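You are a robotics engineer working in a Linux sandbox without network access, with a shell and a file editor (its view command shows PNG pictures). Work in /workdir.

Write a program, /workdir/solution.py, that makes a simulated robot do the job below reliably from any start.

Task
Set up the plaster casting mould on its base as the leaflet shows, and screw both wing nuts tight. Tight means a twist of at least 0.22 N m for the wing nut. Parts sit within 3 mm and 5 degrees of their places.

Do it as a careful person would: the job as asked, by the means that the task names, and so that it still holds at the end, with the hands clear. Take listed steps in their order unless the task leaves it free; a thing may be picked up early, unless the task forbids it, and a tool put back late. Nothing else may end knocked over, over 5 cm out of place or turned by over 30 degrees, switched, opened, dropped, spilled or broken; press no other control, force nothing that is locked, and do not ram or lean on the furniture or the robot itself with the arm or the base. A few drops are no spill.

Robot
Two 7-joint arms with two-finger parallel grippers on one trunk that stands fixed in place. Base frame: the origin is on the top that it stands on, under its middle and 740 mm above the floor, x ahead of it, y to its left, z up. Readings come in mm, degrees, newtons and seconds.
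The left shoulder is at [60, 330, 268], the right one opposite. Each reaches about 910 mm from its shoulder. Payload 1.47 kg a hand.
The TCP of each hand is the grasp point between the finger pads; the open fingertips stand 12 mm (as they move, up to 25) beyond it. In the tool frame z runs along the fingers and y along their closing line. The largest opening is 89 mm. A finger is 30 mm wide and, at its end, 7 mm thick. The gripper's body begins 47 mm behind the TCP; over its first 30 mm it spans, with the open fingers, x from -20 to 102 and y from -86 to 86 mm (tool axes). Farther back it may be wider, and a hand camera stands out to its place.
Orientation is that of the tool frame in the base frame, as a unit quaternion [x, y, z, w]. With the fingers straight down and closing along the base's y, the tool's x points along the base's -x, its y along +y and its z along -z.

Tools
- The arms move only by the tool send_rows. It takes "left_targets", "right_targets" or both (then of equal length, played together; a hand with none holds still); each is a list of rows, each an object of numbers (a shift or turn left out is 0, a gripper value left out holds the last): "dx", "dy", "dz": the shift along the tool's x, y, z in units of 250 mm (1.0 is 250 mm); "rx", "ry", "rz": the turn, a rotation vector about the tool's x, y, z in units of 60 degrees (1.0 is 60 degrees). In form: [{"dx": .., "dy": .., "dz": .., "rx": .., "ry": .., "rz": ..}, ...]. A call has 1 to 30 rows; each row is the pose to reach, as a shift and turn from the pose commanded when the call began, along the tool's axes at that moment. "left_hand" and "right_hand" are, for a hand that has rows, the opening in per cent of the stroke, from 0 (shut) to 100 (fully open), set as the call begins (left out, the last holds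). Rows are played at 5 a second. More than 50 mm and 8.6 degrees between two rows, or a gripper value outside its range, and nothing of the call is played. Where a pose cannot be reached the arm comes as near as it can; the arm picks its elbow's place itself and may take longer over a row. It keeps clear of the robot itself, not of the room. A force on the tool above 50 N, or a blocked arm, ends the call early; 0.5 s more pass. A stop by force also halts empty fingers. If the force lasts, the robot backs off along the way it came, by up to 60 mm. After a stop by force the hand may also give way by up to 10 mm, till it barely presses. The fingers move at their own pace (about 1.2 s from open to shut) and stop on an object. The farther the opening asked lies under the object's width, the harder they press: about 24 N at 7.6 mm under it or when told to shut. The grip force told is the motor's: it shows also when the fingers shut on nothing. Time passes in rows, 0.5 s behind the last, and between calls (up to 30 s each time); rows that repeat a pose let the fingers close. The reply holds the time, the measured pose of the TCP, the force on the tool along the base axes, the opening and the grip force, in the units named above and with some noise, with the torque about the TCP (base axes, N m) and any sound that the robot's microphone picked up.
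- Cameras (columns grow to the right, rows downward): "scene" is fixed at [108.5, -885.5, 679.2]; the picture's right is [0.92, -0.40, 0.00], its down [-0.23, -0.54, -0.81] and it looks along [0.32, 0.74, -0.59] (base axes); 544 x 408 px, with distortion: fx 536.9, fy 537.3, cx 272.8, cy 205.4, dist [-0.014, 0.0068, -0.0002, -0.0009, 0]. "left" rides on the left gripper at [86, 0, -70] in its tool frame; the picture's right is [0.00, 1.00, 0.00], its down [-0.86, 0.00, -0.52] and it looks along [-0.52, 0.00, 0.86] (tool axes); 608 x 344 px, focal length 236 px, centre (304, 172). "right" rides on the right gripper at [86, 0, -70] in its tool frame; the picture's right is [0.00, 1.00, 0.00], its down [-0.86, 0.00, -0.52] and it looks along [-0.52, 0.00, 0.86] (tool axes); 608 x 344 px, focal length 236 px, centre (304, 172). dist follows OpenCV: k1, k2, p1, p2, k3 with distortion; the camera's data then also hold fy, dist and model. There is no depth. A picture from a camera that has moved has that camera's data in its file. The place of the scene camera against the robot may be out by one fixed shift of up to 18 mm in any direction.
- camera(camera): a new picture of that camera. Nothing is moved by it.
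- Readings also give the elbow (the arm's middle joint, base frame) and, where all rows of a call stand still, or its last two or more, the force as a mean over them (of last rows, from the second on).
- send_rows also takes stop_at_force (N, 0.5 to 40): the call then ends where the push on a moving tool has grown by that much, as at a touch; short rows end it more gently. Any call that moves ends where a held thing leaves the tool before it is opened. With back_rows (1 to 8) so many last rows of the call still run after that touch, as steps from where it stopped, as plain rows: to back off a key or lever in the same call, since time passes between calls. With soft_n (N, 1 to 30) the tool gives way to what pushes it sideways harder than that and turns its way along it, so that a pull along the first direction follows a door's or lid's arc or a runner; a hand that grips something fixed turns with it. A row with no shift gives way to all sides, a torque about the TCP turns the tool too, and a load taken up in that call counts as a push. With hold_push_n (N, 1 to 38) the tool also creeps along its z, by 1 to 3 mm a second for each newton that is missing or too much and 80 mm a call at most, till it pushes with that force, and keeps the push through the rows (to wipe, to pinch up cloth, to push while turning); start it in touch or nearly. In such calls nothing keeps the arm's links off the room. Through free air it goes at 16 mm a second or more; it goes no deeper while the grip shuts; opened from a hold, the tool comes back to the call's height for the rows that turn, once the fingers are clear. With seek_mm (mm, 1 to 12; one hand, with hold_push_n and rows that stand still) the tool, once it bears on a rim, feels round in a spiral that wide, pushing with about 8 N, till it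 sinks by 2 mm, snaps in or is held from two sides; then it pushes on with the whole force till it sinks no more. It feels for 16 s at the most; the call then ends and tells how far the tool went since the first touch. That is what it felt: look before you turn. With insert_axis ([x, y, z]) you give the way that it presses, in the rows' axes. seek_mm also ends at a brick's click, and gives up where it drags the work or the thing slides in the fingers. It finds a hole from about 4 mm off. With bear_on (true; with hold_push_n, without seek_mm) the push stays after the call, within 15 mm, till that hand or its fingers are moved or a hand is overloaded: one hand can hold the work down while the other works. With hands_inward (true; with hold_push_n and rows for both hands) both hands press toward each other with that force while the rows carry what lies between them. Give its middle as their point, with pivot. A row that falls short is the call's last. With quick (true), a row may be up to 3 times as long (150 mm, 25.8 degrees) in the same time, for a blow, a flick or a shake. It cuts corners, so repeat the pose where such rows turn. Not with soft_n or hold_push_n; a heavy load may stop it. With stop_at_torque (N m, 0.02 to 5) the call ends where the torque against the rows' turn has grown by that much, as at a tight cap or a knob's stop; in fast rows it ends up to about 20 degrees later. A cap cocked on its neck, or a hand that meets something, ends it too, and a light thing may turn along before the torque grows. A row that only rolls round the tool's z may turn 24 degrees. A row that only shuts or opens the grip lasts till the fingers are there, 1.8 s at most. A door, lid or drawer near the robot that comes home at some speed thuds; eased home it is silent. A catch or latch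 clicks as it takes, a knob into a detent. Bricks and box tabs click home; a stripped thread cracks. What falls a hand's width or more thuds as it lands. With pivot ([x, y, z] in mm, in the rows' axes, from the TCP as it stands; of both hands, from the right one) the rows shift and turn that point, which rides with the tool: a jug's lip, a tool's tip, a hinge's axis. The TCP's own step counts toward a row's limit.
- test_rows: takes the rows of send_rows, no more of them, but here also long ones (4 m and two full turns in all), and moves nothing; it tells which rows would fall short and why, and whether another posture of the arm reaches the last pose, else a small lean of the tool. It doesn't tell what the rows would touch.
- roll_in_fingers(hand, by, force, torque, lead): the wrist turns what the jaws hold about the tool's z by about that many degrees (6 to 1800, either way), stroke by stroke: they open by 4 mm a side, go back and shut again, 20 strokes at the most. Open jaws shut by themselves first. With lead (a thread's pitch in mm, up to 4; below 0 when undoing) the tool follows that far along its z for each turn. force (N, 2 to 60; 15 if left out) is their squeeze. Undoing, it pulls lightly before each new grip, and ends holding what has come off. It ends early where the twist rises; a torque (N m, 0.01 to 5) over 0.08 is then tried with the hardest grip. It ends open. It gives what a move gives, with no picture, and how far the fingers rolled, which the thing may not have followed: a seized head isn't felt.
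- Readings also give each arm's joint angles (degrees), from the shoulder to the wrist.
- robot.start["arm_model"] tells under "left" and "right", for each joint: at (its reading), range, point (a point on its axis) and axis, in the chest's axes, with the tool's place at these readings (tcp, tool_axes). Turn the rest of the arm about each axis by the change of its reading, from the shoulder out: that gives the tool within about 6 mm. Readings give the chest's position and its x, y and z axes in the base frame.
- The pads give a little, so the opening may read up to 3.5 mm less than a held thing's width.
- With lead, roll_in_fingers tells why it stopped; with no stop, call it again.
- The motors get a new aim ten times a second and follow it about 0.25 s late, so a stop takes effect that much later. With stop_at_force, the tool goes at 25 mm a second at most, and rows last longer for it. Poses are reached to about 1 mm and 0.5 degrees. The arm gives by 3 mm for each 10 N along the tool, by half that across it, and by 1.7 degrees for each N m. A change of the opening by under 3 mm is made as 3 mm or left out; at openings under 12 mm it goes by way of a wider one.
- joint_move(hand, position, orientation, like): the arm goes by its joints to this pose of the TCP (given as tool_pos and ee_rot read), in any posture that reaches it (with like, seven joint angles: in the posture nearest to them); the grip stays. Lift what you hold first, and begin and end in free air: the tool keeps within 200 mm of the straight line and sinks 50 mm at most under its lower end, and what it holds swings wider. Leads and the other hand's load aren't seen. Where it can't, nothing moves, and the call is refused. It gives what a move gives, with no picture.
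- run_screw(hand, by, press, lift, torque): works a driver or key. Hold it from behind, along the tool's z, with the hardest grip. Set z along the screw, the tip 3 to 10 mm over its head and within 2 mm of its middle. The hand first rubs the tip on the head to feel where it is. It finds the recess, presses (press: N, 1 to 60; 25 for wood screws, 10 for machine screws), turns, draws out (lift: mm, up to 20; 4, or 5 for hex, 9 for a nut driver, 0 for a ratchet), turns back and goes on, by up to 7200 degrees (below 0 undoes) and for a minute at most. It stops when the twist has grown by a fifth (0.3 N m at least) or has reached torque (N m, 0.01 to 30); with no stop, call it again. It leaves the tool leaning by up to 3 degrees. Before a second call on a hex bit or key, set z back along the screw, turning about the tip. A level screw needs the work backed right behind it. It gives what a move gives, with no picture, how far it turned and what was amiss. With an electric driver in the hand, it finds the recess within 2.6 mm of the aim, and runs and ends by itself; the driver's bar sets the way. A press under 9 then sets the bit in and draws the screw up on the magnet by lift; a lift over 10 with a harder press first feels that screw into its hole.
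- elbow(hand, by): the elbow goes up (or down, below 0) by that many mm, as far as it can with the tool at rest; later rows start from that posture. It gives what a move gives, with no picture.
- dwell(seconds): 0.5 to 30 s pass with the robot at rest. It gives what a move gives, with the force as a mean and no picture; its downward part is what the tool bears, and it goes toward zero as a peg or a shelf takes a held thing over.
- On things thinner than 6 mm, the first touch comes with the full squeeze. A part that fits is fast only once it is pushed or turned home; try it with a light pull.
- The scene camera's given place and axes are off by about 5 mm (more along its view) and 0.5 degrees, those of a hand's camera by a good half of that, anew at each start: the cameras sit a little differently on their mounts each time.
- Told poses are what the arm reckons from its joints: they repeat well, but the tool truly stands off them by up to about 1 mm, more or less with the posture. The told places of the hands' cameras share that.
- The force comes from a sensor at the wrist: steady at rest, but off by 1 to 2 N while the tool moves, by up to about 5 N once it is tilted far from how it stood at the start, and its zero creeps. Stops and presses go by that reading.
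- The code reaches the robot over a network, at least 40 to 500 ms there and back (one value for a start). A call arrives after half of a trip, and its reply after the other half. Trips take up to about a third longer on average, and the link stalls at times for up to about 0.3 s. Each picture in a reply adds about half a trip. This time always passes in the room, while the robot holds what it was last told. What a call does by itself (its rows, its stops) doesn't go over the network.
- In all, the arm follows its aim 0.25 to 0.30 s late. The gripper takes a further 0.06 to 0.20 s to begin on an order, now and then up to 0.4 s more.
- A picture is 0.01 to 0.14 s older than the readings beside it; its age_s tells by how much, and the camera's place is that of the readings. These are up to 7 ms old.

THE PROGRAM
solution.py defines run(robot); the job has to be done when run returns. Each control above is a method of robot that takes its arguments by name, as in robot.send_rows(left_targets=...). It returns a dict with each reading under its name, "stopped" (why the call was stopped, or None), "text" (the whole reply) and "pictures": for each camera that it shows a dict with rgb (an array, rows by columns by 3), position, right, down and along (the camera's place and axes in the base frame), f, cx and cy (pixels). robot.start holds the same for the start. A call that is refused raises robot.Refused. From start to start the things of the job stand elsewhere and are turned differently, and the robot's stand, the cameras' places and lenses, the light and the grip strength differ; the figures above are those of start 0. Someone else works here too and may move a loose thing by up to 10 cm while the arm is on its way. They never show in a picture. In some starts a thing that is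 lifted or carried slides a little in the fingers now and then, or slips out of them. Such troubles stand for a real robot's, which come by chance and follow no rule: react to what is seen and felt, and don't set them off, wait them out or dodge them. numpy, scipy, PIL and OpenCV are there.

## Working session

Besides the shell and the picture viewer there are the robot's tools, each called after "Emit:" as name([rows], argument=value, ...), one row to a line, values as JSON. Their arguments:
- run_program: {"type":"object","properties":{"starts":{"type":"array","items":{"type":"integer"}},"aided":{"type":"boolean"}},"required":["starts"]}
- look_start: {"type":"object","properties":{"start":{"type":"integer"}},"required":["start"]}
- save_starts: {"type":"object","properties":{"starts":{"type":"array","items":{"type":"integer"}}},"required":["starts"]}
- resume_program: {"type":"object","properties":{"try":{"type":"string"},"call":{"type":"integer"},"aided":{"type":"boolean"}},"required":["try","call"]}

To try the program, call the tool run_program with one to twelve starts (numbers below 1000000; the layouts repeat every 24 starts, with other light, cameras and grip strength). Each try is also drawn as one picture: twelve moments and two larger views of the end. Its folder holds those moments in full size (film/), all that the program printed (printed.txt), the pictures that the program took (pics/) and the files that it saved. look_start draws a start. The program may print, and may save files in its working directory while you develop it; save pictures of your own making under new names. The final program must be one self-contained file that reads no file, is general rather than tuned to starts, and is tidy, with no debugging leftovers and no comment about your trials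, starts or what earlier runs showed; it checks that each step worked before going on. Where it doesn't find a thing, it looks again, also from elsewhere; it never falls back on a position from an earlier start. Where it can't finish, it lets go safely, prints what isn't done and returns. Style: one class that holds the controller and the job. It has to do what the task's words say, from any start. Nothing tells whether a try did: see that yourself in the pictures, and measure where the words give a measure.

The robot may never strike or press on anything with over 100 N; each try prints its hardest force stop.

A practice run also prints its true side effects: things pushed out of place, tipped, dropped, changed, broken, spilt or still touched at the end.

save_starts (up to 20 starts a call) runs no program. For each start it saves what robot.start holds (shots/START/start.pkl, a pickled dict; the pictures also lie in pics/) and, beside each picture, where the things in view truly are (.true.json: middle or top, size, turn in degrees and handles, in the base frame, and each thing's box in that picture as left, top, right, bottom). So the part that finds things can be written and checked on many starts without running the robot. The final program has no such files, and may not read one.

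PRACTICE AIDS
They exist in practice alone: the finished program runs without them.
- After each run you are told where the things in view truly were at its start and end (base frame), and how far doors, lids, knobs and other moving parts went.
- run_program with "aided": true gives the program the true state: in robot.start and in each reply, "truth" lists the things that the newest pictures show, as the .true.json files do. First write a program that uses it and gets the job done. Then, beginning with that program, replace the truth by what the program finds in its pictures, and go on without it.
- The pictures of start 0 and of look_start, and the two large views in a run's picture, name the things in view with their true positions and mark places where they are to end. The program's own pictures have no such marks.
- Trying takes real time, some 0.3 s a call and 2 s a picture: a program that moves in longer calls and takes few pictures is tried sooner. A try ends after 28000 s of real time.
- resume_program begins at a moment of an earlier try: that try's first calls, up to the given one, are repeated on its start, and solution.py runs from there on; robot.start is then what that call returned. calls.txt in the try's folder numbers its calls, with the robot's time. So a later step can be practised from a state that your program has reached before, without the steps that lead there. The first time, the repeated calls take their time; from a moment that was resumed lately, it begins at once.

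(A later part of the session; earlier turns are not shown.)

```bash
                self.move(load.hand, shift(z=kind.entry + 8 - short) @ self.aim[load.hand])
            else:
                break
        raise RuntimeError(f"the {kind.name} doesn't go into its place")

    def confirm(self, hand, part, seat):
        """Draws the hand up and makes sure that the part is in its seat."""
        self.move(hand, shift(z=55) @ self.aim[hand])
        kind, views, part.pose = part.kind, [self.picture(hand)], self.base.pose @ seat
        self.follow(self.base, views)
        wanted, free = self.base.pose @ seat, 0.1 if kind.bored else 1.0
        ranges = span(6, 1) * free, span(3, 1) * free, np.arange(0, 9, 2), [0], [0], [0]
        pose, sharp = locate(views, kind, wanted, level_frame(kind, wanted), ranges, (3 * free, 3 * free, 2, 0.5, 1, 1),
                             self.obstacles(part))
        self.note("confirm", part, inverse(wanted) @ pose, sharp)
        if sharp < 0.2 or apart(kind.shape, pose, wanted) > 3.5:
            self.lose(part, wanted)
            raise RuntimeError(f"the {kind.name} doesn't seem to sit in its place")
        part.seat, part.pose = seat, wanted

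    def place(self, kind, seat):
        self.fetch(kind, seat)
        load = self.load
        seat = self.insert(seat)
        self.let_go()
        self.confirm(load.hand, load.part, seat)

    # ------------------------------------------------------------ the wing nuts

    def twist(self, hand):
        """The torque that the hand feels about the upright, as a mean of several readings."""
        readings = []
        for _ in range(4):
            self.reading = self.robot.dwell(seconds=0.5)
            readings.append(self.reading[hand + "_wrist_torque"][2])
        self.note("twist", hand, np.array(readings))
        return np.mean(readings)

    def roll(self, hand, degrees, pace=22.5, sink=0.0, **options):
        count = int(np.ceil(abs(degrees) / pace))
        return self.play(hand, np.linspace(0, [0, 0, sink, 0, 0, degrees], count + 1)[1:], **options)

    def roll_back(self, hand, goal):
        """Opens the fingers past the wings and goes half a turn back, to the goal."""
        self.set_gap(hand, PAST_WINGS)
        if length(self.aim[hand][:3, 3] - self.tool(hand)[:3, 3]) > 1:
            self.aim[hand] = self.tool(hand)
        way = step_of(inverse(self.aim[hand]) @ goal)
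        way[3:] = 0, 0, wrap(heading(self.aim[hand]) - heading(goal) + 180) - 180
        self.play(hand, np.linspace(0, way, 10)[1:])
        self.move(hand, goal)

    def run_down(self, hand, start):
        """Turns the nut on in strokes of half a turn, and by small steps once it resists; tells whether it got tight."""
        strokes, wary, idle = 0, 0, self.reading[hand + "_wrist_torque"][2]
        for _ in range(90):
            turned = wrap(heading(start) - heading(self.tool(hand)) - 90) + 90
            if turned > 175:
                strokes, turned = strokes + 1, turned - 180
                self.roll_back(hand, start @ turn(Z, turned))
                idle = self.reading[hand + "_wrist_torque"][2]
                self.set_gap(hand, 0)
            if not 12 < self.gap(hand) < 24 or strokes > 30:
                break
            if wary:
                twist = self.twist(hand) - idle
                if twist > TIGHT:
                    return True
                wary -= twist < 0.1
                self.roll(hand, np.clip((TIGHT - twist) * 40, 3, 8), 4)
            elif strokes in (0, 1, 16, 17):
                wary = 7 * (not self.roll(hand, 180 - turned, 12, hold_push_n=4.0, stop_at_torque=0.12))
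            else:
                wary = 7 * (not self.roll(hand, 180 - turned, sink=PITCH / 2, stop_at_torque=0.12))
            self.note("stroke", hand)
        return False

    def regrip(self, nut):
        """Grips a nut that is on its stud already, with room to turn it; tells with which hand."""
        for way in self.takes(nut, [nut.pose], WING_NUT.grips):
            angles, _, costs = self.ease(way.hand, [nut.pose @ way.grip.pose], [[way.gap]], nut, SWEEP)
            way.angles = angles[0]
            if np.isfinite(costs[0]) and self.reach_for(way):
                return way.hand
        raise RuntimeError("the wing nut on the stud is out of reach")

    def screw(self, kind, seat):
        nut = self.loose_at(kind, seat)
        if nut:
            hand = self.regrip(nut)
        else:
            self.fetch(kind, seat, SWEEP)
            hand, nut = self.load.hand, self.load.part
            self.insert(seat, SWEEP)
            self.load = None
        stud = raised(shift(*(self.base.pose @ seat)[:3, 3]), CLAMP_TOP)
        start = stud @ shift(z=1) @ turn(Z, heading(self.aim[hand]) + 180) @ kind.grips[0].pose
        tight = self.run_down(hand, start)
        self.set_gap(hand, PAST_WINGS)
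        if not tight:
            self.lose(nut, stud)
            raise RuntimeError("the wing nut doesn't get tight")
        self.confirm(hand, nut, inverse(self.base.pose) @ stud @ turn(Z, heading(self.tool(hand)) + WING_LAG))

    # ------------------------------------------------------------ the job

    def read_leaflet(self):
        """The leaflet's steps: what goes where on the base."""
        near = -np.sign(self.base.pose[0, 1])
        ends = [turn(Z, yaw) for yaw in (0, 180)]
        return [(self.place, BLUE, shift(0, -29 * near, BASE_TOP)), (self.place, PINK, shift(0, 29 * near, BASE_TOP)),
                *[(self.place, LONG, shift(0, y, GROOVE_FLOOR)) for y in (0, GROOVE_Y, -GROOVE_Y)],
                *[(self.place, END, end @ shift(-NOTCH_X, 0, BASE_TOP) @ turn(Z, 90)) for end in ends],
                *[(self.place, BLOCK, end @ shift(-STUD_X, 0, BASE_TOP)) for end in ends],
                *[(self.screw, WING_NUT, end @ shift(-STUD_X, 0, THREAD_TOP)) for end in ends]]

    def undone(self):
        return [(action, kind, seat) for action, kind, seat in self.steps if not any(
            part.kind is kind and part.seat is not None and length((part.seat - seat)[:2, 3]) < 5 for part in self.parts)]

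    def loose_at(self, kind, seat):
        """The part of that kind, if any, that has got to the seat without being counted as set there."""
        wanted = self.base.pose @ seat
        for part in self.parts:
            if part.kind is kind and part.seat is None and part.pose is not None:
                if kind is WING_NUT and part.pose[2, 2] > 0.9 and length((part.pose - wanted)[:3, 3] * (1, 1, 0.3)) < 4:
                    return part
                if apart(kind.shape, nearest_variant(kind, part.pose, wanted), wanted) < 3:
                    return part
        return None

    def tidy_up(self):
        """Empties the hands, finds what is lost and takes off the base what has no place where it lies."""
        for hand in HANDS:
            self.rise(hand)
        if self.base.pose is None and self.load:
            self.set_down([self.load.source])
        if self.load:
            self.set_down(self.free_spots(self.load.part) if self.load.held[2, 2] < -0.7 else [self.load.source])
        for part in [self.base, *self.parts]:
            if part.lost is not None:
                views = self.search(part)
                if length((part.pose - self.base.pose)[:2, 3]) < 200 and not self.inspect(views):
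                    raise RuntimeError("a part has been knocked out of its place")
        kept = []
        for _, kind, seat in self.undone():
            part = self.loose_at(kind, seat)
            kept.append(part)
            if part and kind is not WING_NUT:
                part.seat = nearest_variant(kind, seat, inverse(self.base.pose) @ part.pose)
        for part in self.parts:
            if part.seat is None and part.pose is not None and not any(part is other for other in kept):
                while clearance(WORK_SPACE, self.base.pose, [(part.kind.shape, part.pose)]) < 0 and self.tried[id(part)] < 8:
                    self.tried[id(part)] += 1
                    self.relay(part)

    def work_on(self):
        """Does the steps that are left, in their order, and looks the whole over."""
        if not self.steps:
            self.take_stock()
            self.steps = self.read_leaflet()
        self.tidy_up()
        for action, kind, seat in self.undone():
            action(kind, seat)
            self.tried.clear()
        if not self.inspect(self.look_around(self.base.pose[:3, 3])):
            raise RuntimeError("a part is out of its place")

    def leave(self):
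        """Lowers what a hand still holds till it rests, lets go of it, and takes both hands clear."""
        with suppress(RuntimeError):
            if self.load:
                self.feel(self.load.hand, raised(self.aim[self.load.hand], 0), force=3.0)
                self.let_go()
        for hand in HANDS:
            self.park(hand)

    def do_job(self):
        for _ in range(MOST_SETBACKS):
            try:
                self.work_on()
                break
            except (RuntimeError, self.robot.Refused) as setback:
                print("Setback:", setback)
        self.leave()
        missing = [kind.name for _, kind, _ in self.undone()] if self.steps else ["all parts"]
        print("Not set or not tight: " + ", ".join(missing) if missing else "The mould is set up and both wing nuts are tight.")

    def note(self, *what):
        pass


def run(robot):
    MouldSetter(robot).do_job()
E
python - <<'E'
s=open('/workdir/src/vis.py').read()
s=s.replace("from collections import Counter\n","from collections import Counter\nfrom contextlib import suppress\n")
s=s.replace("LEAFLET = make_shape","WORK_SPACE = make_shape([box((-135, 135), (-85, 85), (10, 120))], 15.0)\nLEAFLET = make_shape")
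open('/workdir/src/vis.py','w').write(s)
E
cat src/main.py | head -3; grep -n "job.find\|job.steps\|job.ways" lg.py t9.py
```

```text
def _ps(T): return np.r_[T[:3,3],heading(T)].round(1)
class Dev(MouldSetter):
    def note(s, what, *a):
lg.py:95:        job.base.pose=job.find(job.base,V[:6],WORK_AREA)
lg.py:96:        for part in job.parts: part.pose=job.find(part,V[:6],WORK_AREA)
t9.py:18:    for act,kind,seat in job.steps():
t9.py:22:        ways=[w for p in loose if p.pose[2,2]>.7 for w in job.ways(p,[p.pose],goals,kind.grips,sweep)]
```

```bash
cd /workdir && ls && wc -l src/*.py && cat src/job.py
```

```text
base2.npy
build.py
data
ex1.py
ex2.py
ex3.py
ex4.py
exh.py
lg.py
lib0.py
mk.py
mont.py
mountL2.npy
overview.py
pics
pv.py
rect.py
rp.py
runs
sh.sh
shots
solution.py
src
src_ctx3
src_ctx4
src_ctx6
start0
t1.py
t10.py
t11.py
t12.py
t13.py
t14.py
t15.py
t16.py
t17.py
t18.py
t19.py
t2.py
t20.py
t21.py
t22.py
t23.py
t24.py
t25.py
t26.py
t27.py
t28.py
t29.py
t3.py
t30.py
t31.py
t32.py
t33.py
t34.py
t35.py
t36.py
t37.py
t38.py
t39.py
t4.py
t40.py
t41.py
t42.py
t5.py
t6.py
t7.py
t8.py
t9.py
tr.py
tv.py
v
   63 src/arm.py
   28 src/dev.py
  831 src/job.py
   30 src/main.py
    8 src/main_survey.py
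  634 src/vis.py
   38 src/x_reach.py
 1632 total


# ---------------------------------------------------------------- how each kind of part is gripped and where it goes

def grips_across(width, tips, offsets, tilts=(0, 20, -20, 35, -35), frame=np.eye(4), cost=0.0):
    """Grips from above that close along the frame's y, with the fingertips down to that height in it.

    A hand that leans far has its camera on the upper side."""
    return [Record(pose=frame @ shift(x, 0, tips + 16 * abs(np.sin(np.radians(tilt)))) @ turn(Y, tilt) @ turn(Z, flip)
                   @ DOWN @ shift(z=-fingertip(width)), width=width, cost=cost + abs(x) / 8 + abs(tilt) / 5,
                   name=(*frame[:3, 3].round(), width, x, tilt, flip))
            for x in offsets for tilt in tilts for flip in (0, 180) if tilt * (flip - 90) >= -30 * 90]


def odd_grips(kind, pose):
    """Grips for a part however it lies: across each of its holds that is not too steep, from above or aslant."""
    grips = []
    for spot, axis, width, depth in kind.holds:
        closing, frame = pose[:3, :3] @ axis, shift(*carry(pose, spot))
        if abs(closing[2]) < 0.75:
            up = unit(Z - closing[2] * closing)
            frame[:3, :3] = np.c_[np.cross(closing, up), closing, up]
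            grips += [grip for less in (0, 3.5) for tilt in (0, 15, -15, 30, -30, 45, -45) for grip in grips_across(
                width, less - min(depth, frame[2, 3] - 0.3), [-np.clip(tilt / 2, -12, 12)], [tilt], inverse(pose) @ frame, 2 * less)]
    return grips


def make_kind(name, shape, colour, sure, count=1, **more):
    """sure: the least match that counts as seeing it; holds: place, closing line, width and depth of its odd grips;
    entry: how far above its seat it can first touch; slack: how far above its seat it may be let go;
    wide: how far outward it keeps on the way down; peck: its search step; bored: whether it goes over a stud."""
    usual = dict(rests=[np.eye(4)], top_colour=colour, turns=(0, 180), slack=2.0, wide=0.0, peck=1.0, bored=False)
    return Record(name=name, shape=shape, colour=colour, sure=sure, count=count, **{**usual, **more})


def board(height, places):
    holds = [((side * x, 0, height / 2), *hold) for x in places for side in (1, -1) for hold in ((Z, height, 4), (Y, 9, -4))]
    return dict(rests=[shift(z=RACK_FLOOR)], top_colour="varnish", holds=holds)


NUT_LYING, NUT_LEANING = shift(z=8) @ turn(X, 90), shift(z=4) @ turn(X, 30)
SILICONE = dict(grips=grips_across(47, 2, [0, 25, -25]) + grips_across(47, 8, [0, 25, -25], cost=2.0), entry=7.0, slack=4.5,
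                holds=[((x, 0, 9.5), *hold) for x in (0, 45, -45) for hold in ((Y, 47, 7), (Z, 18, -6))], peck=1.8)

FOOT = make_kind("base", BASE, "wood", 0.66)
PINK = make_kind("pink mould", MOULD, "pink", 0.72, **SILICONE)
BLUE = make_kind("blue mould", MOULD, "blue", 0.72, **SILICONE)
LONG = make_kind("long board", LONG_BOARD, "brown", 0.6, 3, grips=grips_across(9, 29, [0, 25, -25, 45, -45], (0, 20, -20)),
                 entry=24.0, wide=2.5, **board(49, (15, 48, 80)))
END = make_kind("end board", END_BOARD, "brown", 0.6, 2, grips=grips_across(9, 24, [0, 29, -29], (0, 20, -20)),
                entry=44.0, wide=1.0, peck=1.3, **board(44, (20, 42, 68)))
BLOCK = make_kind("clamp", CLAMP, "yellow", 0.6, 2, grips=grips_across(24, 34, [6]), entry=70.0, turns=(0,), peck=2.5, bored=True,
                  holds=[((6, 0, 44), Y, 24, 10), ((0, 0, 12), Y, 24, 10), ((16, 0, 49), X, 60, 10), ((0, 0, 12), X, 28, 10)])
WING_NUT = make_kind("wing nut", NUT, "steel", 0.66, 2, grips=grips_across(16, 2, [0], [0]), entry=10.0, slack=4.0, peck=2.5,
                     turns=range(0, 360, 30), rests=[NUT_LYING, np.eye(4)], bored=True, holds=[((0, 0, 16), X, 36, 8)])
KINDS = (PINK, BLUE, LONG, END, BLOCK, WING_NUT)

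THREAD_TOP, PITCH, TIGHT, SWEEP, PAST_WINGS, WING_LAG = 78.0, 1.0, 0.36, 200, 46, 21
PECKS = sorted(grid(range(2, -3, -1), range(-2, 3)), key=lambda step: length(step * (1, 1.1)))[:13]
WORK_AREA = ((0, -680), (620, 400))
TRAVEL_HEIGHT = 210.0
PARKING = {"left": shift(300, 400, 330) @ turn(Z, 180) @ DOWN, "right": shift(285, -720, 330) @ turn(Z, 120) @ DOWN}
SURVEY = {"left": ((440, 140, 180), (200, 170, 90), (280, -80, 220)),
          "right": ((240, -200, 150), (440, -250, 180), (330, -440, 110))}
MOST_SETBACKS = 20


def raised(pose, height=TRAVEL_HEIGHT):
    return shift(z=height - pose[2, 3]) @ pose


def around(pose, reach):
    return pose[:2, 3] - reach, pose[:2, 3] + reach


def apart(shape, one, other):
    """How far the shape's corners move between the two poses."""
    return length(carry(one, shape.corners) - carry(other, shape.corners)).max()


def variants(kind, pose):
    return [pose @ turn(Z, degrees) for degrees in kind.turns]


def nearest_variant(kind, pose, other):
    return min([pose @ turn(Z, yaw) for yaw in kind.turns if yaw % 180 == 0], key=partial(apart, kind.shape, other))


def off_bench(tool, gap):
    return carry(tool, hand_shape(gap).corners)[:, 2].min() > -2 and tool[2, 2] < 0.2


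def other_than(hand):
    return HANDS[hand == "left"]


class MouldSetter:
    """A setback in any step raises RuntimeError; the work then goes on from what the cameras show."""

    def __init__(self, robot):
        self.robot = robot
        self.reading = robot.start
        self.arms = {hand: make_arm(robot.start, hand) for hand in HANDS}
        self.body = {hand: [(POLE, np.eye(4))] + [(OWN_COLUMN if side == hand else OTHER_ARM, shift(*arm.points[0, :2]))
                                                  for side, arm in self.arms.items()] for hand in HANDS}
        self.aim = {hand: self.tool(hand) for hand in HANDS}
        self.camera = {hand: inverse(self.tool(hand)) @ told_pose(robot.start["pictures"][hand]) for hand in HANDS}
        self.misfit = {hand: np.eye(4) for hand in HANDS}
        self.bench = {}
        self.parked = set()
        self.base = Record(kind=FOOT, pose=None, seat=None, lost=None)
        self.parts = [Record(kind=kind, pose=None, seat=None, lost=None) for kind in KINDS for _ in range(kind.count)]
        self.steps = []
        self.fixtures = []
        self.overview = []
        self.load = None
        self.tried = Counter()

    # ------------------------------------------------------------ moving

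    def tool(self, hand):
        pose = shift(*self.reading[hand + "_tool_pos"])
        pose[:3, :3] = Rotation.from_quat(self.reading[hand + "_ee_rot"]).as_matrix()
        return pose

    def gap(self, hand):
        return self.reading[hand + "_finger_gap"]

    def play(self, hand, steps, gap=None, **options):
        """Plays nudges from the present aim as rows; tells whether the hand got to the last."""
        steps = np.array(steps, float)
        rows = [dict(zip(("dx", "dy", "dz", "rx", "ry", "rz"), (step / np.repeat([250, 60], 3)).tolist())) for step in steps]
        if gap is not None:
            options[hand + "_hand"] = float(np.clip(100 * gap / FULL_GAP, 0, 100))
        start = self.aim[hand]
        self.reading = self.robot.send_rows(**{hand + "_targets": rows}, **options)
        self.parked.discard(hand)
        way = steps[-1:]
        if self.reading["stopped"]:
            way = np.linspace(np.vstack([0 * steps[0], steps[:-1]]), steps, 100).reshape(-1, 6)
        got = inverse(start) @ self.tool(hand)
        twists = Rotation.from_rotvec(way[:, 3:], degrees=True).inv() * Rotation.from_matrix(got[:3, :3])
        misses = np.hypot(length(way[:, :3] - got[:3, 3]), 2 * np.degrees(twists.magnitude()))
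        followed = misses.min() < 4 and "hold_push_n" not in options
        self.aim[hand] = start @ nudge(way[misses.argmin()]) if followed else self.tool(hand)
        self.check_load()
        return not self.reading["stopped"] and misses.min() < 4

    def move(self, hand, goal, pace=30.0, **options):
        """Goes straight to the goal, by pace mm a row."""
        way = step_of(inverse(self.aim[hand]) @ goal)
        count = int(np.clip(np.ceil(max(length(way[:3]) / pace, length(way[3:]) / 8)), 1, 30))
        return self.play(hand, np.linspace(way / count, way, count), **options)

    def feel(self, hand, goal, pace=30.0, force=6.0):
        """Goes to the goal or to the first touch; tells how far above the goal the hand ends."""
        self.move(hand, goal, pace, stop_at_force=force)
        return self.tool(hand)[2, 3] - goal[2, 3]

    def approach(self, hand, goal):
        if self.feel(hand, goal) > 3 or length(self.tool(hand)[:3, 3] - goal[:3, 3]) > 4:
            raise RuntimeError("something is in the hand's way")

    def set_gap(self, hand, gap):
        if abs(self.gap(hand) - gap) > 1.5:
            self.play(hand, [np.zeros(6)], gap=gap)

    def rise(self, hand):
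        if self.aim[hand][2, 3] < TRAVEL_HEIGHT - 10:
            self.move(hand, raised(self.aim[hand]))

    def swing(self, hand, goal, angles):
        """Goes by the joints to the goal, through the free air above all things."""
        self.rise(hand)
        try:
            self.reading = self.robot.joint_move(
                hand=hand, position=goal[:3, 3].tolist(), like=angles.tolist(),
                orientation=Rotation.from_matrix(goal[:3, :3]).as_quat().tolist())
        except self.robot.Refused:
            return False
        self.parked.discard(hand)
        self.aim[hand] = self.tool(hand) if self.reading["stopped"] else goal
        self.check_load()
        return not self.reading["stopped"]

    def park(self, hand):
        if hand not in self.parked and self.swing(hand, PARKING[hand], postures(self.arms[hand], PARKING[hand][None])[0][0]):
            self.parked.add(hand)

    def travel(self, hand, goal, angles):
        self.park(other_than(hand))
        arrived = self.swing(hand, goal, angles)
        self.tried[hand] += 0.3 * (not arrived)
        return arrived

    # ------------------------------------------------------------ looking

    def picture(self, hand):
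        picture = self.robot.camera(camera=hand)["pictures"][hand]
        if hand not in self.bench:
            self.bench[hand] = bench_colour([picture, self.robot.start["pictures"][hand]])
        view = make_view(picture, self.bench[hand], self.camera[hand], self.misfit[hand], self.gap(hand))
        view.hand = hand
        return view

    def look_at(self, hand, point, yaw, distance, lean=20.0, changes=(0, 20, -20, 40, -40, 70, -70, 110, -110, 180)):
        """A picture of the point, taken with the hand turned as nearly to the yaw as the arm allows."""
        sight = carry(self.camera[hand] @ turn(X, 8), distance * Z)
        tools = np.array([shift(*point) @ turn(Z, yaw + change) @ DOWN @ turn(Y, lean) @ shift(*-sight) for change in changes])
        angles, strain = postures(self.arms[hand], tools)
        for best in np.argsort(strain + np.abs(changes) / 10):
            room = min(clearance(hand_shape(FULL_GAP), tools[best], self.fixtures, 60) - 50,
                       clearance(hand_shape(FULL_GAP), tools[best], self.body[hand]))
            if np.isfinite(strain[best]) and room > 0 and self.travel(hand, tools[best], angles[best]):
                self.set_gap(hand, FULL_GAP)
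                return [self.picture(hand)]
        return []

    def look_around(self, point, turned=0):
        """Pictures of the point from above and from as many sides as can be reached."""
        hand, point = HANDS[int(point[1] < 0)], (*point[:2], 20)
        views = self.look_at(hand, point, 180 + turned, 300)
        for yaw in range(turned + 60, turned + 420, 72):
            views += self.look_at(hand, point, yaw, 300, -10, (0, 15, -15, 30, -30))
        return views

    def survey(self, turned=0):
        return [view for hand in HANDS for x, y, yaw in SURVEY[hand] for view in self.look_at(hand, (x, y, 0), yaw + turned, 400)]

    def obstacles(self, without=None):
        """The shapes and poses of all that is known to stand on the bench."""
        things = [thing for thing in [self.base, *self.parts] if thing.pose is not None]
        found = [(thing.kind.shape, thing.pose) for thing in things if thing is not without]
        return found + [(STUDS, thing.pose) for thing in things if thing is self.base] + self.fixtures

    def find(self, part, views, area, fallen=False):
        """The pose in the area that the views bear out best for the part, where nothing else stands, and how well they do."""
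        kind, others = part.kind, self.obstacles(part)
        solid = [] if part is self.base else others
        rests = kind.rests if part.pose is None else [part.pose]
        guesses = [pose for rest in rests for pose in propose(views, kind, rest, area, 2 + 3 * kind.count)]
        guesses = [pose for pose in guesses if clearance(kind.shape, pose, solid, 0, "core") > -1.5]
        guesses = sorted(guesses, key=lambda pose: -judge(views, kind, [pose], others)[0])[:3]
        poses = [locate_resting(views, kind, pose, others) for pose in [part.pose, *guesses] if pose is not None]
        if fallen:
            alike = [(other.kind.shape, other.pose) for other in self.parts
                     if other.kind.colour == kind.colour and other.pose is not None]
            poses += [locate_fallen(views, kind, pose, others) for pose in hunt(views, kind, area, others, alike)]
            poses = [pose for pose in poses if clearance(kind.shape, pose, solid, 0, "core") > -1.5]
        scores = np.array([judge(views, kind, [pose], others)[0] for pose in poses])
        self.note("find", part, poses, scores)
        if part.pose is not None:
            scores[0] = max(scores[0] + 0.06, min(scores[0] + 0.22, kind.sure + 0.01))
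        return (poses[scores.argmax()], scores.max()) if poses else (None, 0.0)

    def update(self, part, pose):
        part.pose, part.lost = pose, None
        for other in self.parts:
            if other.seat is not None:
                other.pose = self.base.pose @ other.seat

    def lose(self, part, pose=None):
        part.pose, part.seat, part.lost = None, None, part.pose if pose is None else pose

    def follow(self, part, views):
        """Finds the part again in the newest view; where it is not to be seen there, it is lost."""
        kind, before, others = part.kind, part.pose, self.obstacles(part)
        found, score = self.find(part, views[-1:], around(before, 150))
        if score < kind.sure:
< truncated lines 352-613 >
        raise RuntimeError(f"the {load.part.kind.name} can't be passed to the other hand")

    def withdraw(self, hand, gap):
        self.set_gap(hand, gap)
        self.move(hand, self.aim[hand] @ shift(z=-130))
        self.park(hand)

    def relay(self, part, goals=(), sweep=0):
        """Lays the part upright on a free spot, where a grip is to be had that brings it to its goals.

        A lying nut is let go leaning, so that it tips onto its hub; other parts are turned over between the hands."""
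        kind, source, spots = part.kind, unrolled(part.kind, part.pose), self.free_spots(part)
        if goals and spots:
            onward = self.ways(part, spots, goals, [grip for grip in kind.grips if grip.cost < 4], sweep, 6)
            spots = [spots[number] for number in sorted({way.source for way in onward})] or spots
        if not spots:
            raise RuntimeError(f"there is no room for the {kind.name}")
        grips = odd_grips(kind, source) + (kind.grips if source[2, 2] > 0.7 else [])
        for rest in (NUT_LEANING, NUT_LYING) if lying_nut(kind, source) else (np.eye(4),):
            lays = [spot @ rest for spot in spots]
            for way in self.ways(part, [source], lays, grips)[:1]:
                if self.take(way):
                    self.set_down(lays)
                    if rest is NUT_LEANING:
                        part.pose = part.pose @ inverse(rest) @ shift(y=6)
                return
        for way in self.takes(part, [source], grips)[:12] if kind is not WING_NUT else ():
            meetings = self.meetings(way, spots)
            if meetings:
                if self.take(way):
                    self.hand_over(meetings)
                    self.set_down(spots)
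                return
        self.lose(part)
        raise RuntimeError(f"no grip on the {kind.name} is within reach")

    def fetch(self, kind, seat, sweep=0):
        """Takes up a loose part of that kind, with a grip that can bring it to the seat."""
        loose = [part for part in self.parts if part.kind is kind and part.seat is None]
        if all(part.pose is None for part in loose):
            self.search(loose[0])
        loose = [part for part in loose if part.pose is not None]
        for _ in range(6):
            goals = variants(kind, self.base.pose @ seat)
            ways = [way for part in loose if part.pose[2, 2] > 0.7 for way in self.ways(part, [part.pose], goals, kind.grips, sweep)]
            if not ways:
                self.relay(min(loose, key=lambda part: self.tried[id(part)]), goals, sweep)
            elif self.take(min(ways, key=lambda way: way.cost)):
                return
        raise RuntimeError(f"no grip brings the {kind.name} to its place")

    def press_home(self, above, wide):
        """Lowers the load to above(0), keeping wide at first; tells how far above its seat it ends."""
        hand, kind = self.load.hand, self.load.part.kind

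        def short():
            return self.tool(hand)[2, 3] - above(0)[2, 3]

        if not wide or self.feel(hand, above(8, wide), 2.0, 5.0) < 2:
            if wide:
                self.move(hand, above(8))
            self.feel(hand, above(-1.5), 2.0, 5.0)
        self.note("peck", self.load, short())
        down = (-self.aim[hand][2, :3]).tolist()
        if kind.bored and short() > kind.entry - 5:
            self.play(hand, [np.zeros(6)] * 2, hold_push_n=5.0, seek_mm=4.0, insert_axis=down)
            self.note("seek", self.load, short())
        if kind.slack < short() < kind.entry - (5 if kind.bored else 8):
            self.feel(hand, shift(z=-short() - 4) @ self.aim[hand], 2.0, 12.0)
            self.note("firm", self.load, short())
        if kind.slack < short() < min(kind.entry - 8, 10):
            circle = [[1.3 * np.cos(angle), 1.3 * np.sin(angle), 0, 0, 0, 0] for angle in np.arange(12) * np.pi / 4]
            self.play(hand, circle + [np.zeros(6)] * 2, hold_push_n=5.0, insert_axis=down)
            self.note("wiggle", self.load, short())
        return short()

    def insert(self, seat, sweep=0):
        """Lowers the load into its seat on the base, feeling around where it doesn't go in at once; tells its seat."""
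        load, kind = self.load, self.load.part.kind
        outward = turn(Z, np.degrees(np.arctan2(seat[1, 3], seat[0, 3])) if seat[:2, 3].any() else 90)
        wide = kind.wide * seat[:2, 3].any()

        def above(height, out=0.0, peck=(0, 0)):
            offset = carry(outward, (kind.peck * peck[0] + out, kind.peck * peck[1], height))
            return self.base.pose @ shift(*offset) @ seat @ inverse(load.held)

        def watch():
            views[1:] = [self.look_at_load()]
            before = self.base.pose
            self.follow(self.base, views)
            return apart(BASE, self.base.pose, before) < 12

        for _ in range(3):
            seat, views = variants(kind, seat)[self.carry_to(variants(kind, self.base.pose @ seat), sweep)], []
            if not watch():
                continue
            self.approach(load.hand, above(max(kind.entry + 12, 32)))
            for peck in PECKS[:5 if kind.bored else None]:
                if not watch():
                    break
                self.approach(load.hand, above(kind.entry + 3, wide, peck))
                short = self.press_home(partial(above, peck=peck), wide)
                if short <= kind.slack:
                    if kind.shape is MOULD:
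                        self.move(load.hand, shift(*1.5 * (self.base.pose @ outward)[:3, 0]) @ self.aim[load.hand])
                    return seat
                self.move(load.hand, shift(z=kind.entry + 8 - short) @ self.aim[load.hand])
            else:
                break
        raise RuntimeError(f"the {kind.name} doesn't go into its place")

    def confirm(self, hand, part, seat):
        """Draws the hand up and makes sure that the part is in its seat."""
        self.move(hand, shift(z=55) @ self.aim[hand])
        kind, views, part.pose = part.kind, [self.picture(hand)], self.base.pose @ seat
        self.follow(self.base, views)
        wanted, free = self.base.pose @ seat, 0.1 if kind.bored else 1.0
        ranges = span(6, 1) * free, span(3, 1) * free, np.arange(0, 9, 2), [0], [0], [0]
        pose, sharp = locate(views, kind, wanted, level_frame(kind, wanted), ranges, (3 * free, 3 * free, 2, 0.5, 1, 1),
                             self.obstacles(part))
        self.note("confirm", part, inverse(wanted) @ pose, sharp)
        if sharp < 0.2 or apart(kind.shape, pose, wanted) > 3.5:
            self.lose(part, wanted)
            raise RuntimeError(f"the {kind.name} doesn't seem to sit in its place")
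        part.seat, part.pose = seat, wanted

    def place(self, kind, seat):
        self.fetch(kind, seat)
        load = self.load
        seat = self.insert(seat)
        self.let_go()
        self.confirm(load.hand, load.part, seat)

    # ------------------------------------------------------------ the wing nuts

    def twist(self, hand):
        """The torque that the hand feels about the upright, as a mean of several readings."""
        readings = []
        for _ in range(4):
            self.reading = self.robot.dwell(seconds=0.5)
            readings.append(self.reading[hand + "_wrist_torque"][2])
        self.note("twist", hand, np.array(readings))
        return np.mean(readings)

    def roll(self, hand, degrees, pace=22.5, sink=0.0, **options):
        count = int(np.ceil(abs(degrees) / pace))
        return self.play(hand, np.linspace(0, [0, 0, sink, 0, 0, degrees], count + 1)[1:], **options)

    def roll_back(self, hand, goal):
        """Opens the fingers past the wings and goes half a turn back, to the goal."""
        self.set_gap(hand, PAST_WINGS)
        if length(self.aim[hand][:3, 3] - self.tool(hand)[:3, 3]) > 1:
            self.aim[hand] = self.tool(hand)
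        way = step_of(inverse(self.aim[hand]) @ goal)
        way[3:] = 0, 0, wrap(heading(self.aim[hand]) - heading(goal) + 180) - 180
        self.play(hand, np.linspace(0, way, 10)[1:])
        self.move(hand, goal)

    def run_down(self, hand, start):
        """Turns the nut on in strokes of half a turn, and by small steps once it resists; tells whether it got tight."""
        strokes, wary, idle = 0, 0, self.reading[hand + "_wrist_torque"][2]
        for _ in range(90):
            turned = wrap(heading(start) - heading(self.tool(hand)) - 90) + 90
            if turned > 175:
                strokes, turned = strokes + 1, turned - 180
                self.roll_back(hand, start @ turn(Z, turned))
                idle = self.reading[hand + "_wrist_torque"][2]
                self.set_gap(hand, 0)
            if not 12 < self.gap(hand) < 24 or strokes > 30:
                break
            if wary:
                twist = self.twist(hand) - idle
                if twist > TIGHT:
                    return True
                wary -= twist < 0.1
                self.roll(hand, np.clip((TIGHT - twist) * 40, 3, 8), 4)
            elif strokes in (0, 1, 16, 17):
                wary = 7 * (not self.roll(hand, 180 - turned, 12, hold_push_n=4.0, stop_at_torque=0.12))
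            else:
                wary = 7 * (not self.roll(hand, 180 - turned, sink=PITCH / 2, stop_at_torque=0.12))
            self.note("stroke", hand)
        return False

    def regrip(self, nut):
        """Grips a nut that is on its stud already, with room to turn it; tells with which hand."""
        for way in self.takes(nut, [nut.pose], WING_NUT.grips):
            angles, _, costs = self.ease(way.hand, [nut.pose @ way.grip.pose], [[way.gap]], nut, SWEEP)
            way.angles = angles[0]
            if np.isfinite(costs[0]) and self.reach_for(way):
                return way.hand
        raise RuntimeError("the wing nut on the stud is out of reach")

    def screw(self, kind, seat):
        nut = self.loose_at(kind, seat)
        if nut:
            hand = self.regrip(nut)
        else:
            self.fetch(kind, seat, SWEEP)
            hand, nut = self.load.hand, self.load.part
            self.insert(seat, SWEEP)
            self.load = None
        stud = raised(shift(*(self.base.pose @ seat)[:3, 3]), CLAMP_TOP)
        start = stud @ shift(z=1) @ turn(Z, heading(self.aim[hand]) + 180) @ kind.grips[0].pose
        tight = self.run_down(hand, start)
        self.set_gap(hand, PAST_WINGS)
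        if not tight:
            self.lose(nut, stud)
            raise RuntimeError("the wing nut doesn't get tight")
        self.confirm(hand, nut, inverse(self.base.pose) @ stud @ turn(Z, heading(self.tool(hand)) + WING_LAG))

    # ------------------------------------------------------------ the job

    def read_leaflet(self):
        """The leaflet's steps: what goes where on the base."""
        near = -np.sign(self.base.pose[0, 1])
        ends = [turn(Z, yaw) for yaw in (0, 180)]
        return [(self.place, BLUE, shift(0, -29 * near, BASE_TOP)), (self.place, PINK, shift(0, 29 * near, BASE_TOP)),
                *[(self.place, LONG, shift(0, y, GROOVE_FLOOR)) for y in (0, GROOVE_Y, -GROOVE_Y)],
                *[(self.place, END, end @ shift(-NOTCH_X, 0, BASE_TOP) @ turn(Z, 90)) for end in ends],
                *[(self.place, BLOCK, end @ shift(-STUD_X, 0, BASE_TOP)) for end in ends],
                *[(self.screw, WING_NUT, end @ shift(-STUD_X, 0, THREAD_TOP)) for end in ends]]

    def undone(self):
        return [(action, kind, seat) for action, kind, seat in self.steps if not any(
            part.kind is kind and part.seat is not None and length((part.seat - seat)[:2, 3]) < 5 for part in self.parts)]

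    def loose_at(self, kind, seat):
        """The part of that kind, if any, that has got to the seat without being counted as set there."""
        wanted = self.base.pose @ seat
        for part in self.parts:
            if part.kind is kind and part.seat is None and part.pose is not None:
                if kind is WING_NUT and part.pose[2, 2] > 0.9 and length((part.pose - wanted)[:3, 3] * (1, 1, 0.3)) < 4:
                    return part
                if apart(kind.shape, nearest_variant(kind, part.pose, wanted), wanted) < 3:
                    return part
        return None

    def tidy_up(self):
        """Empties the hands, finds what is lost and takes off the base what has no place where it lies."""
        for hand in HANDS:
            self.rise(hand)
        if self.base.pose is None and self.load:
            self.set_down([self.load.source])
        if self.load:
            self.set_down(self.free_spots(self.load.part) if self.load.held[2, 2] < -0.7 else [self.load.source])
        for part in [self.base, *self.parts]:
            if part.lost is not None:
                views = self.search(part)
                if length((part.pose - self.base.pose)[:2, 3]) < 200 and not self.inspect(views):
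                    raise RuntimeError("a part has been knocked out of its place")
        kept = []
        for _, kind, seat in self.undone():
            part = self.loose_at(kind, seat)
            kept.append(part)
            if part and kind is not WING_NUT:
                part.seat = nearest_variant(kind, seat, inverse(self.base.pose) @ part.pose)
        for part in self.parts:
            if part.seat is None and part.pose is not None and not any(part is other for other in kept):
                while clearance(WORK_SPACE, self.base.pose, [(part.kind.shape, part.pose)]) < 0 and self.tried[id(part)] < 8:
                    self.tried[id(part)] += 1
                    self.relay(part)

    def work_on(self):
        """Does the steps that are left, in their order, and looks the whole over."""
        if not self.steps:
            self.take_stock()
            self.steps = self.read_leaflet()
        self.tidy_up()
        for action, kind, seat in self.undone():
            action(kind, seat)
            self.tried.clear()
        if not self.inspect(self.look_around(self.base.pose[:3, 3])):
            raise RuntimeError("a part is out of its place")

    def leave(self):
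        """Lowers what a hand still holds till it rests, lets go of it, and takes both hands clear."""
        with suppress(RuntimeError):
            if self.load:
                self.feel(self.load.hand, raised(self.aim[self.load.hand], 0), force=3.0)
                self.let_go()
        for hand in HANDS:
            self.park(hand)

    def do_job(self):
        for _ in range(MOST_SETBACKS):
            try:
                self.work_on()
                break
            except (RuntimeError, self.robot.Refused) as setback:
                print("Setback:", setback)
        self.leave()
        missing = [kind.name for _, kind, _ in self.undone()] if self.steps else ["all parts"]
        print("Not set or not tight: " + ", ".join(missing) if missing else "The mould is set up and both wing nuts are tight.")

    def note(self, *what):
        pass


def run(robot):
    MouldSetter(robot).do_job()
```

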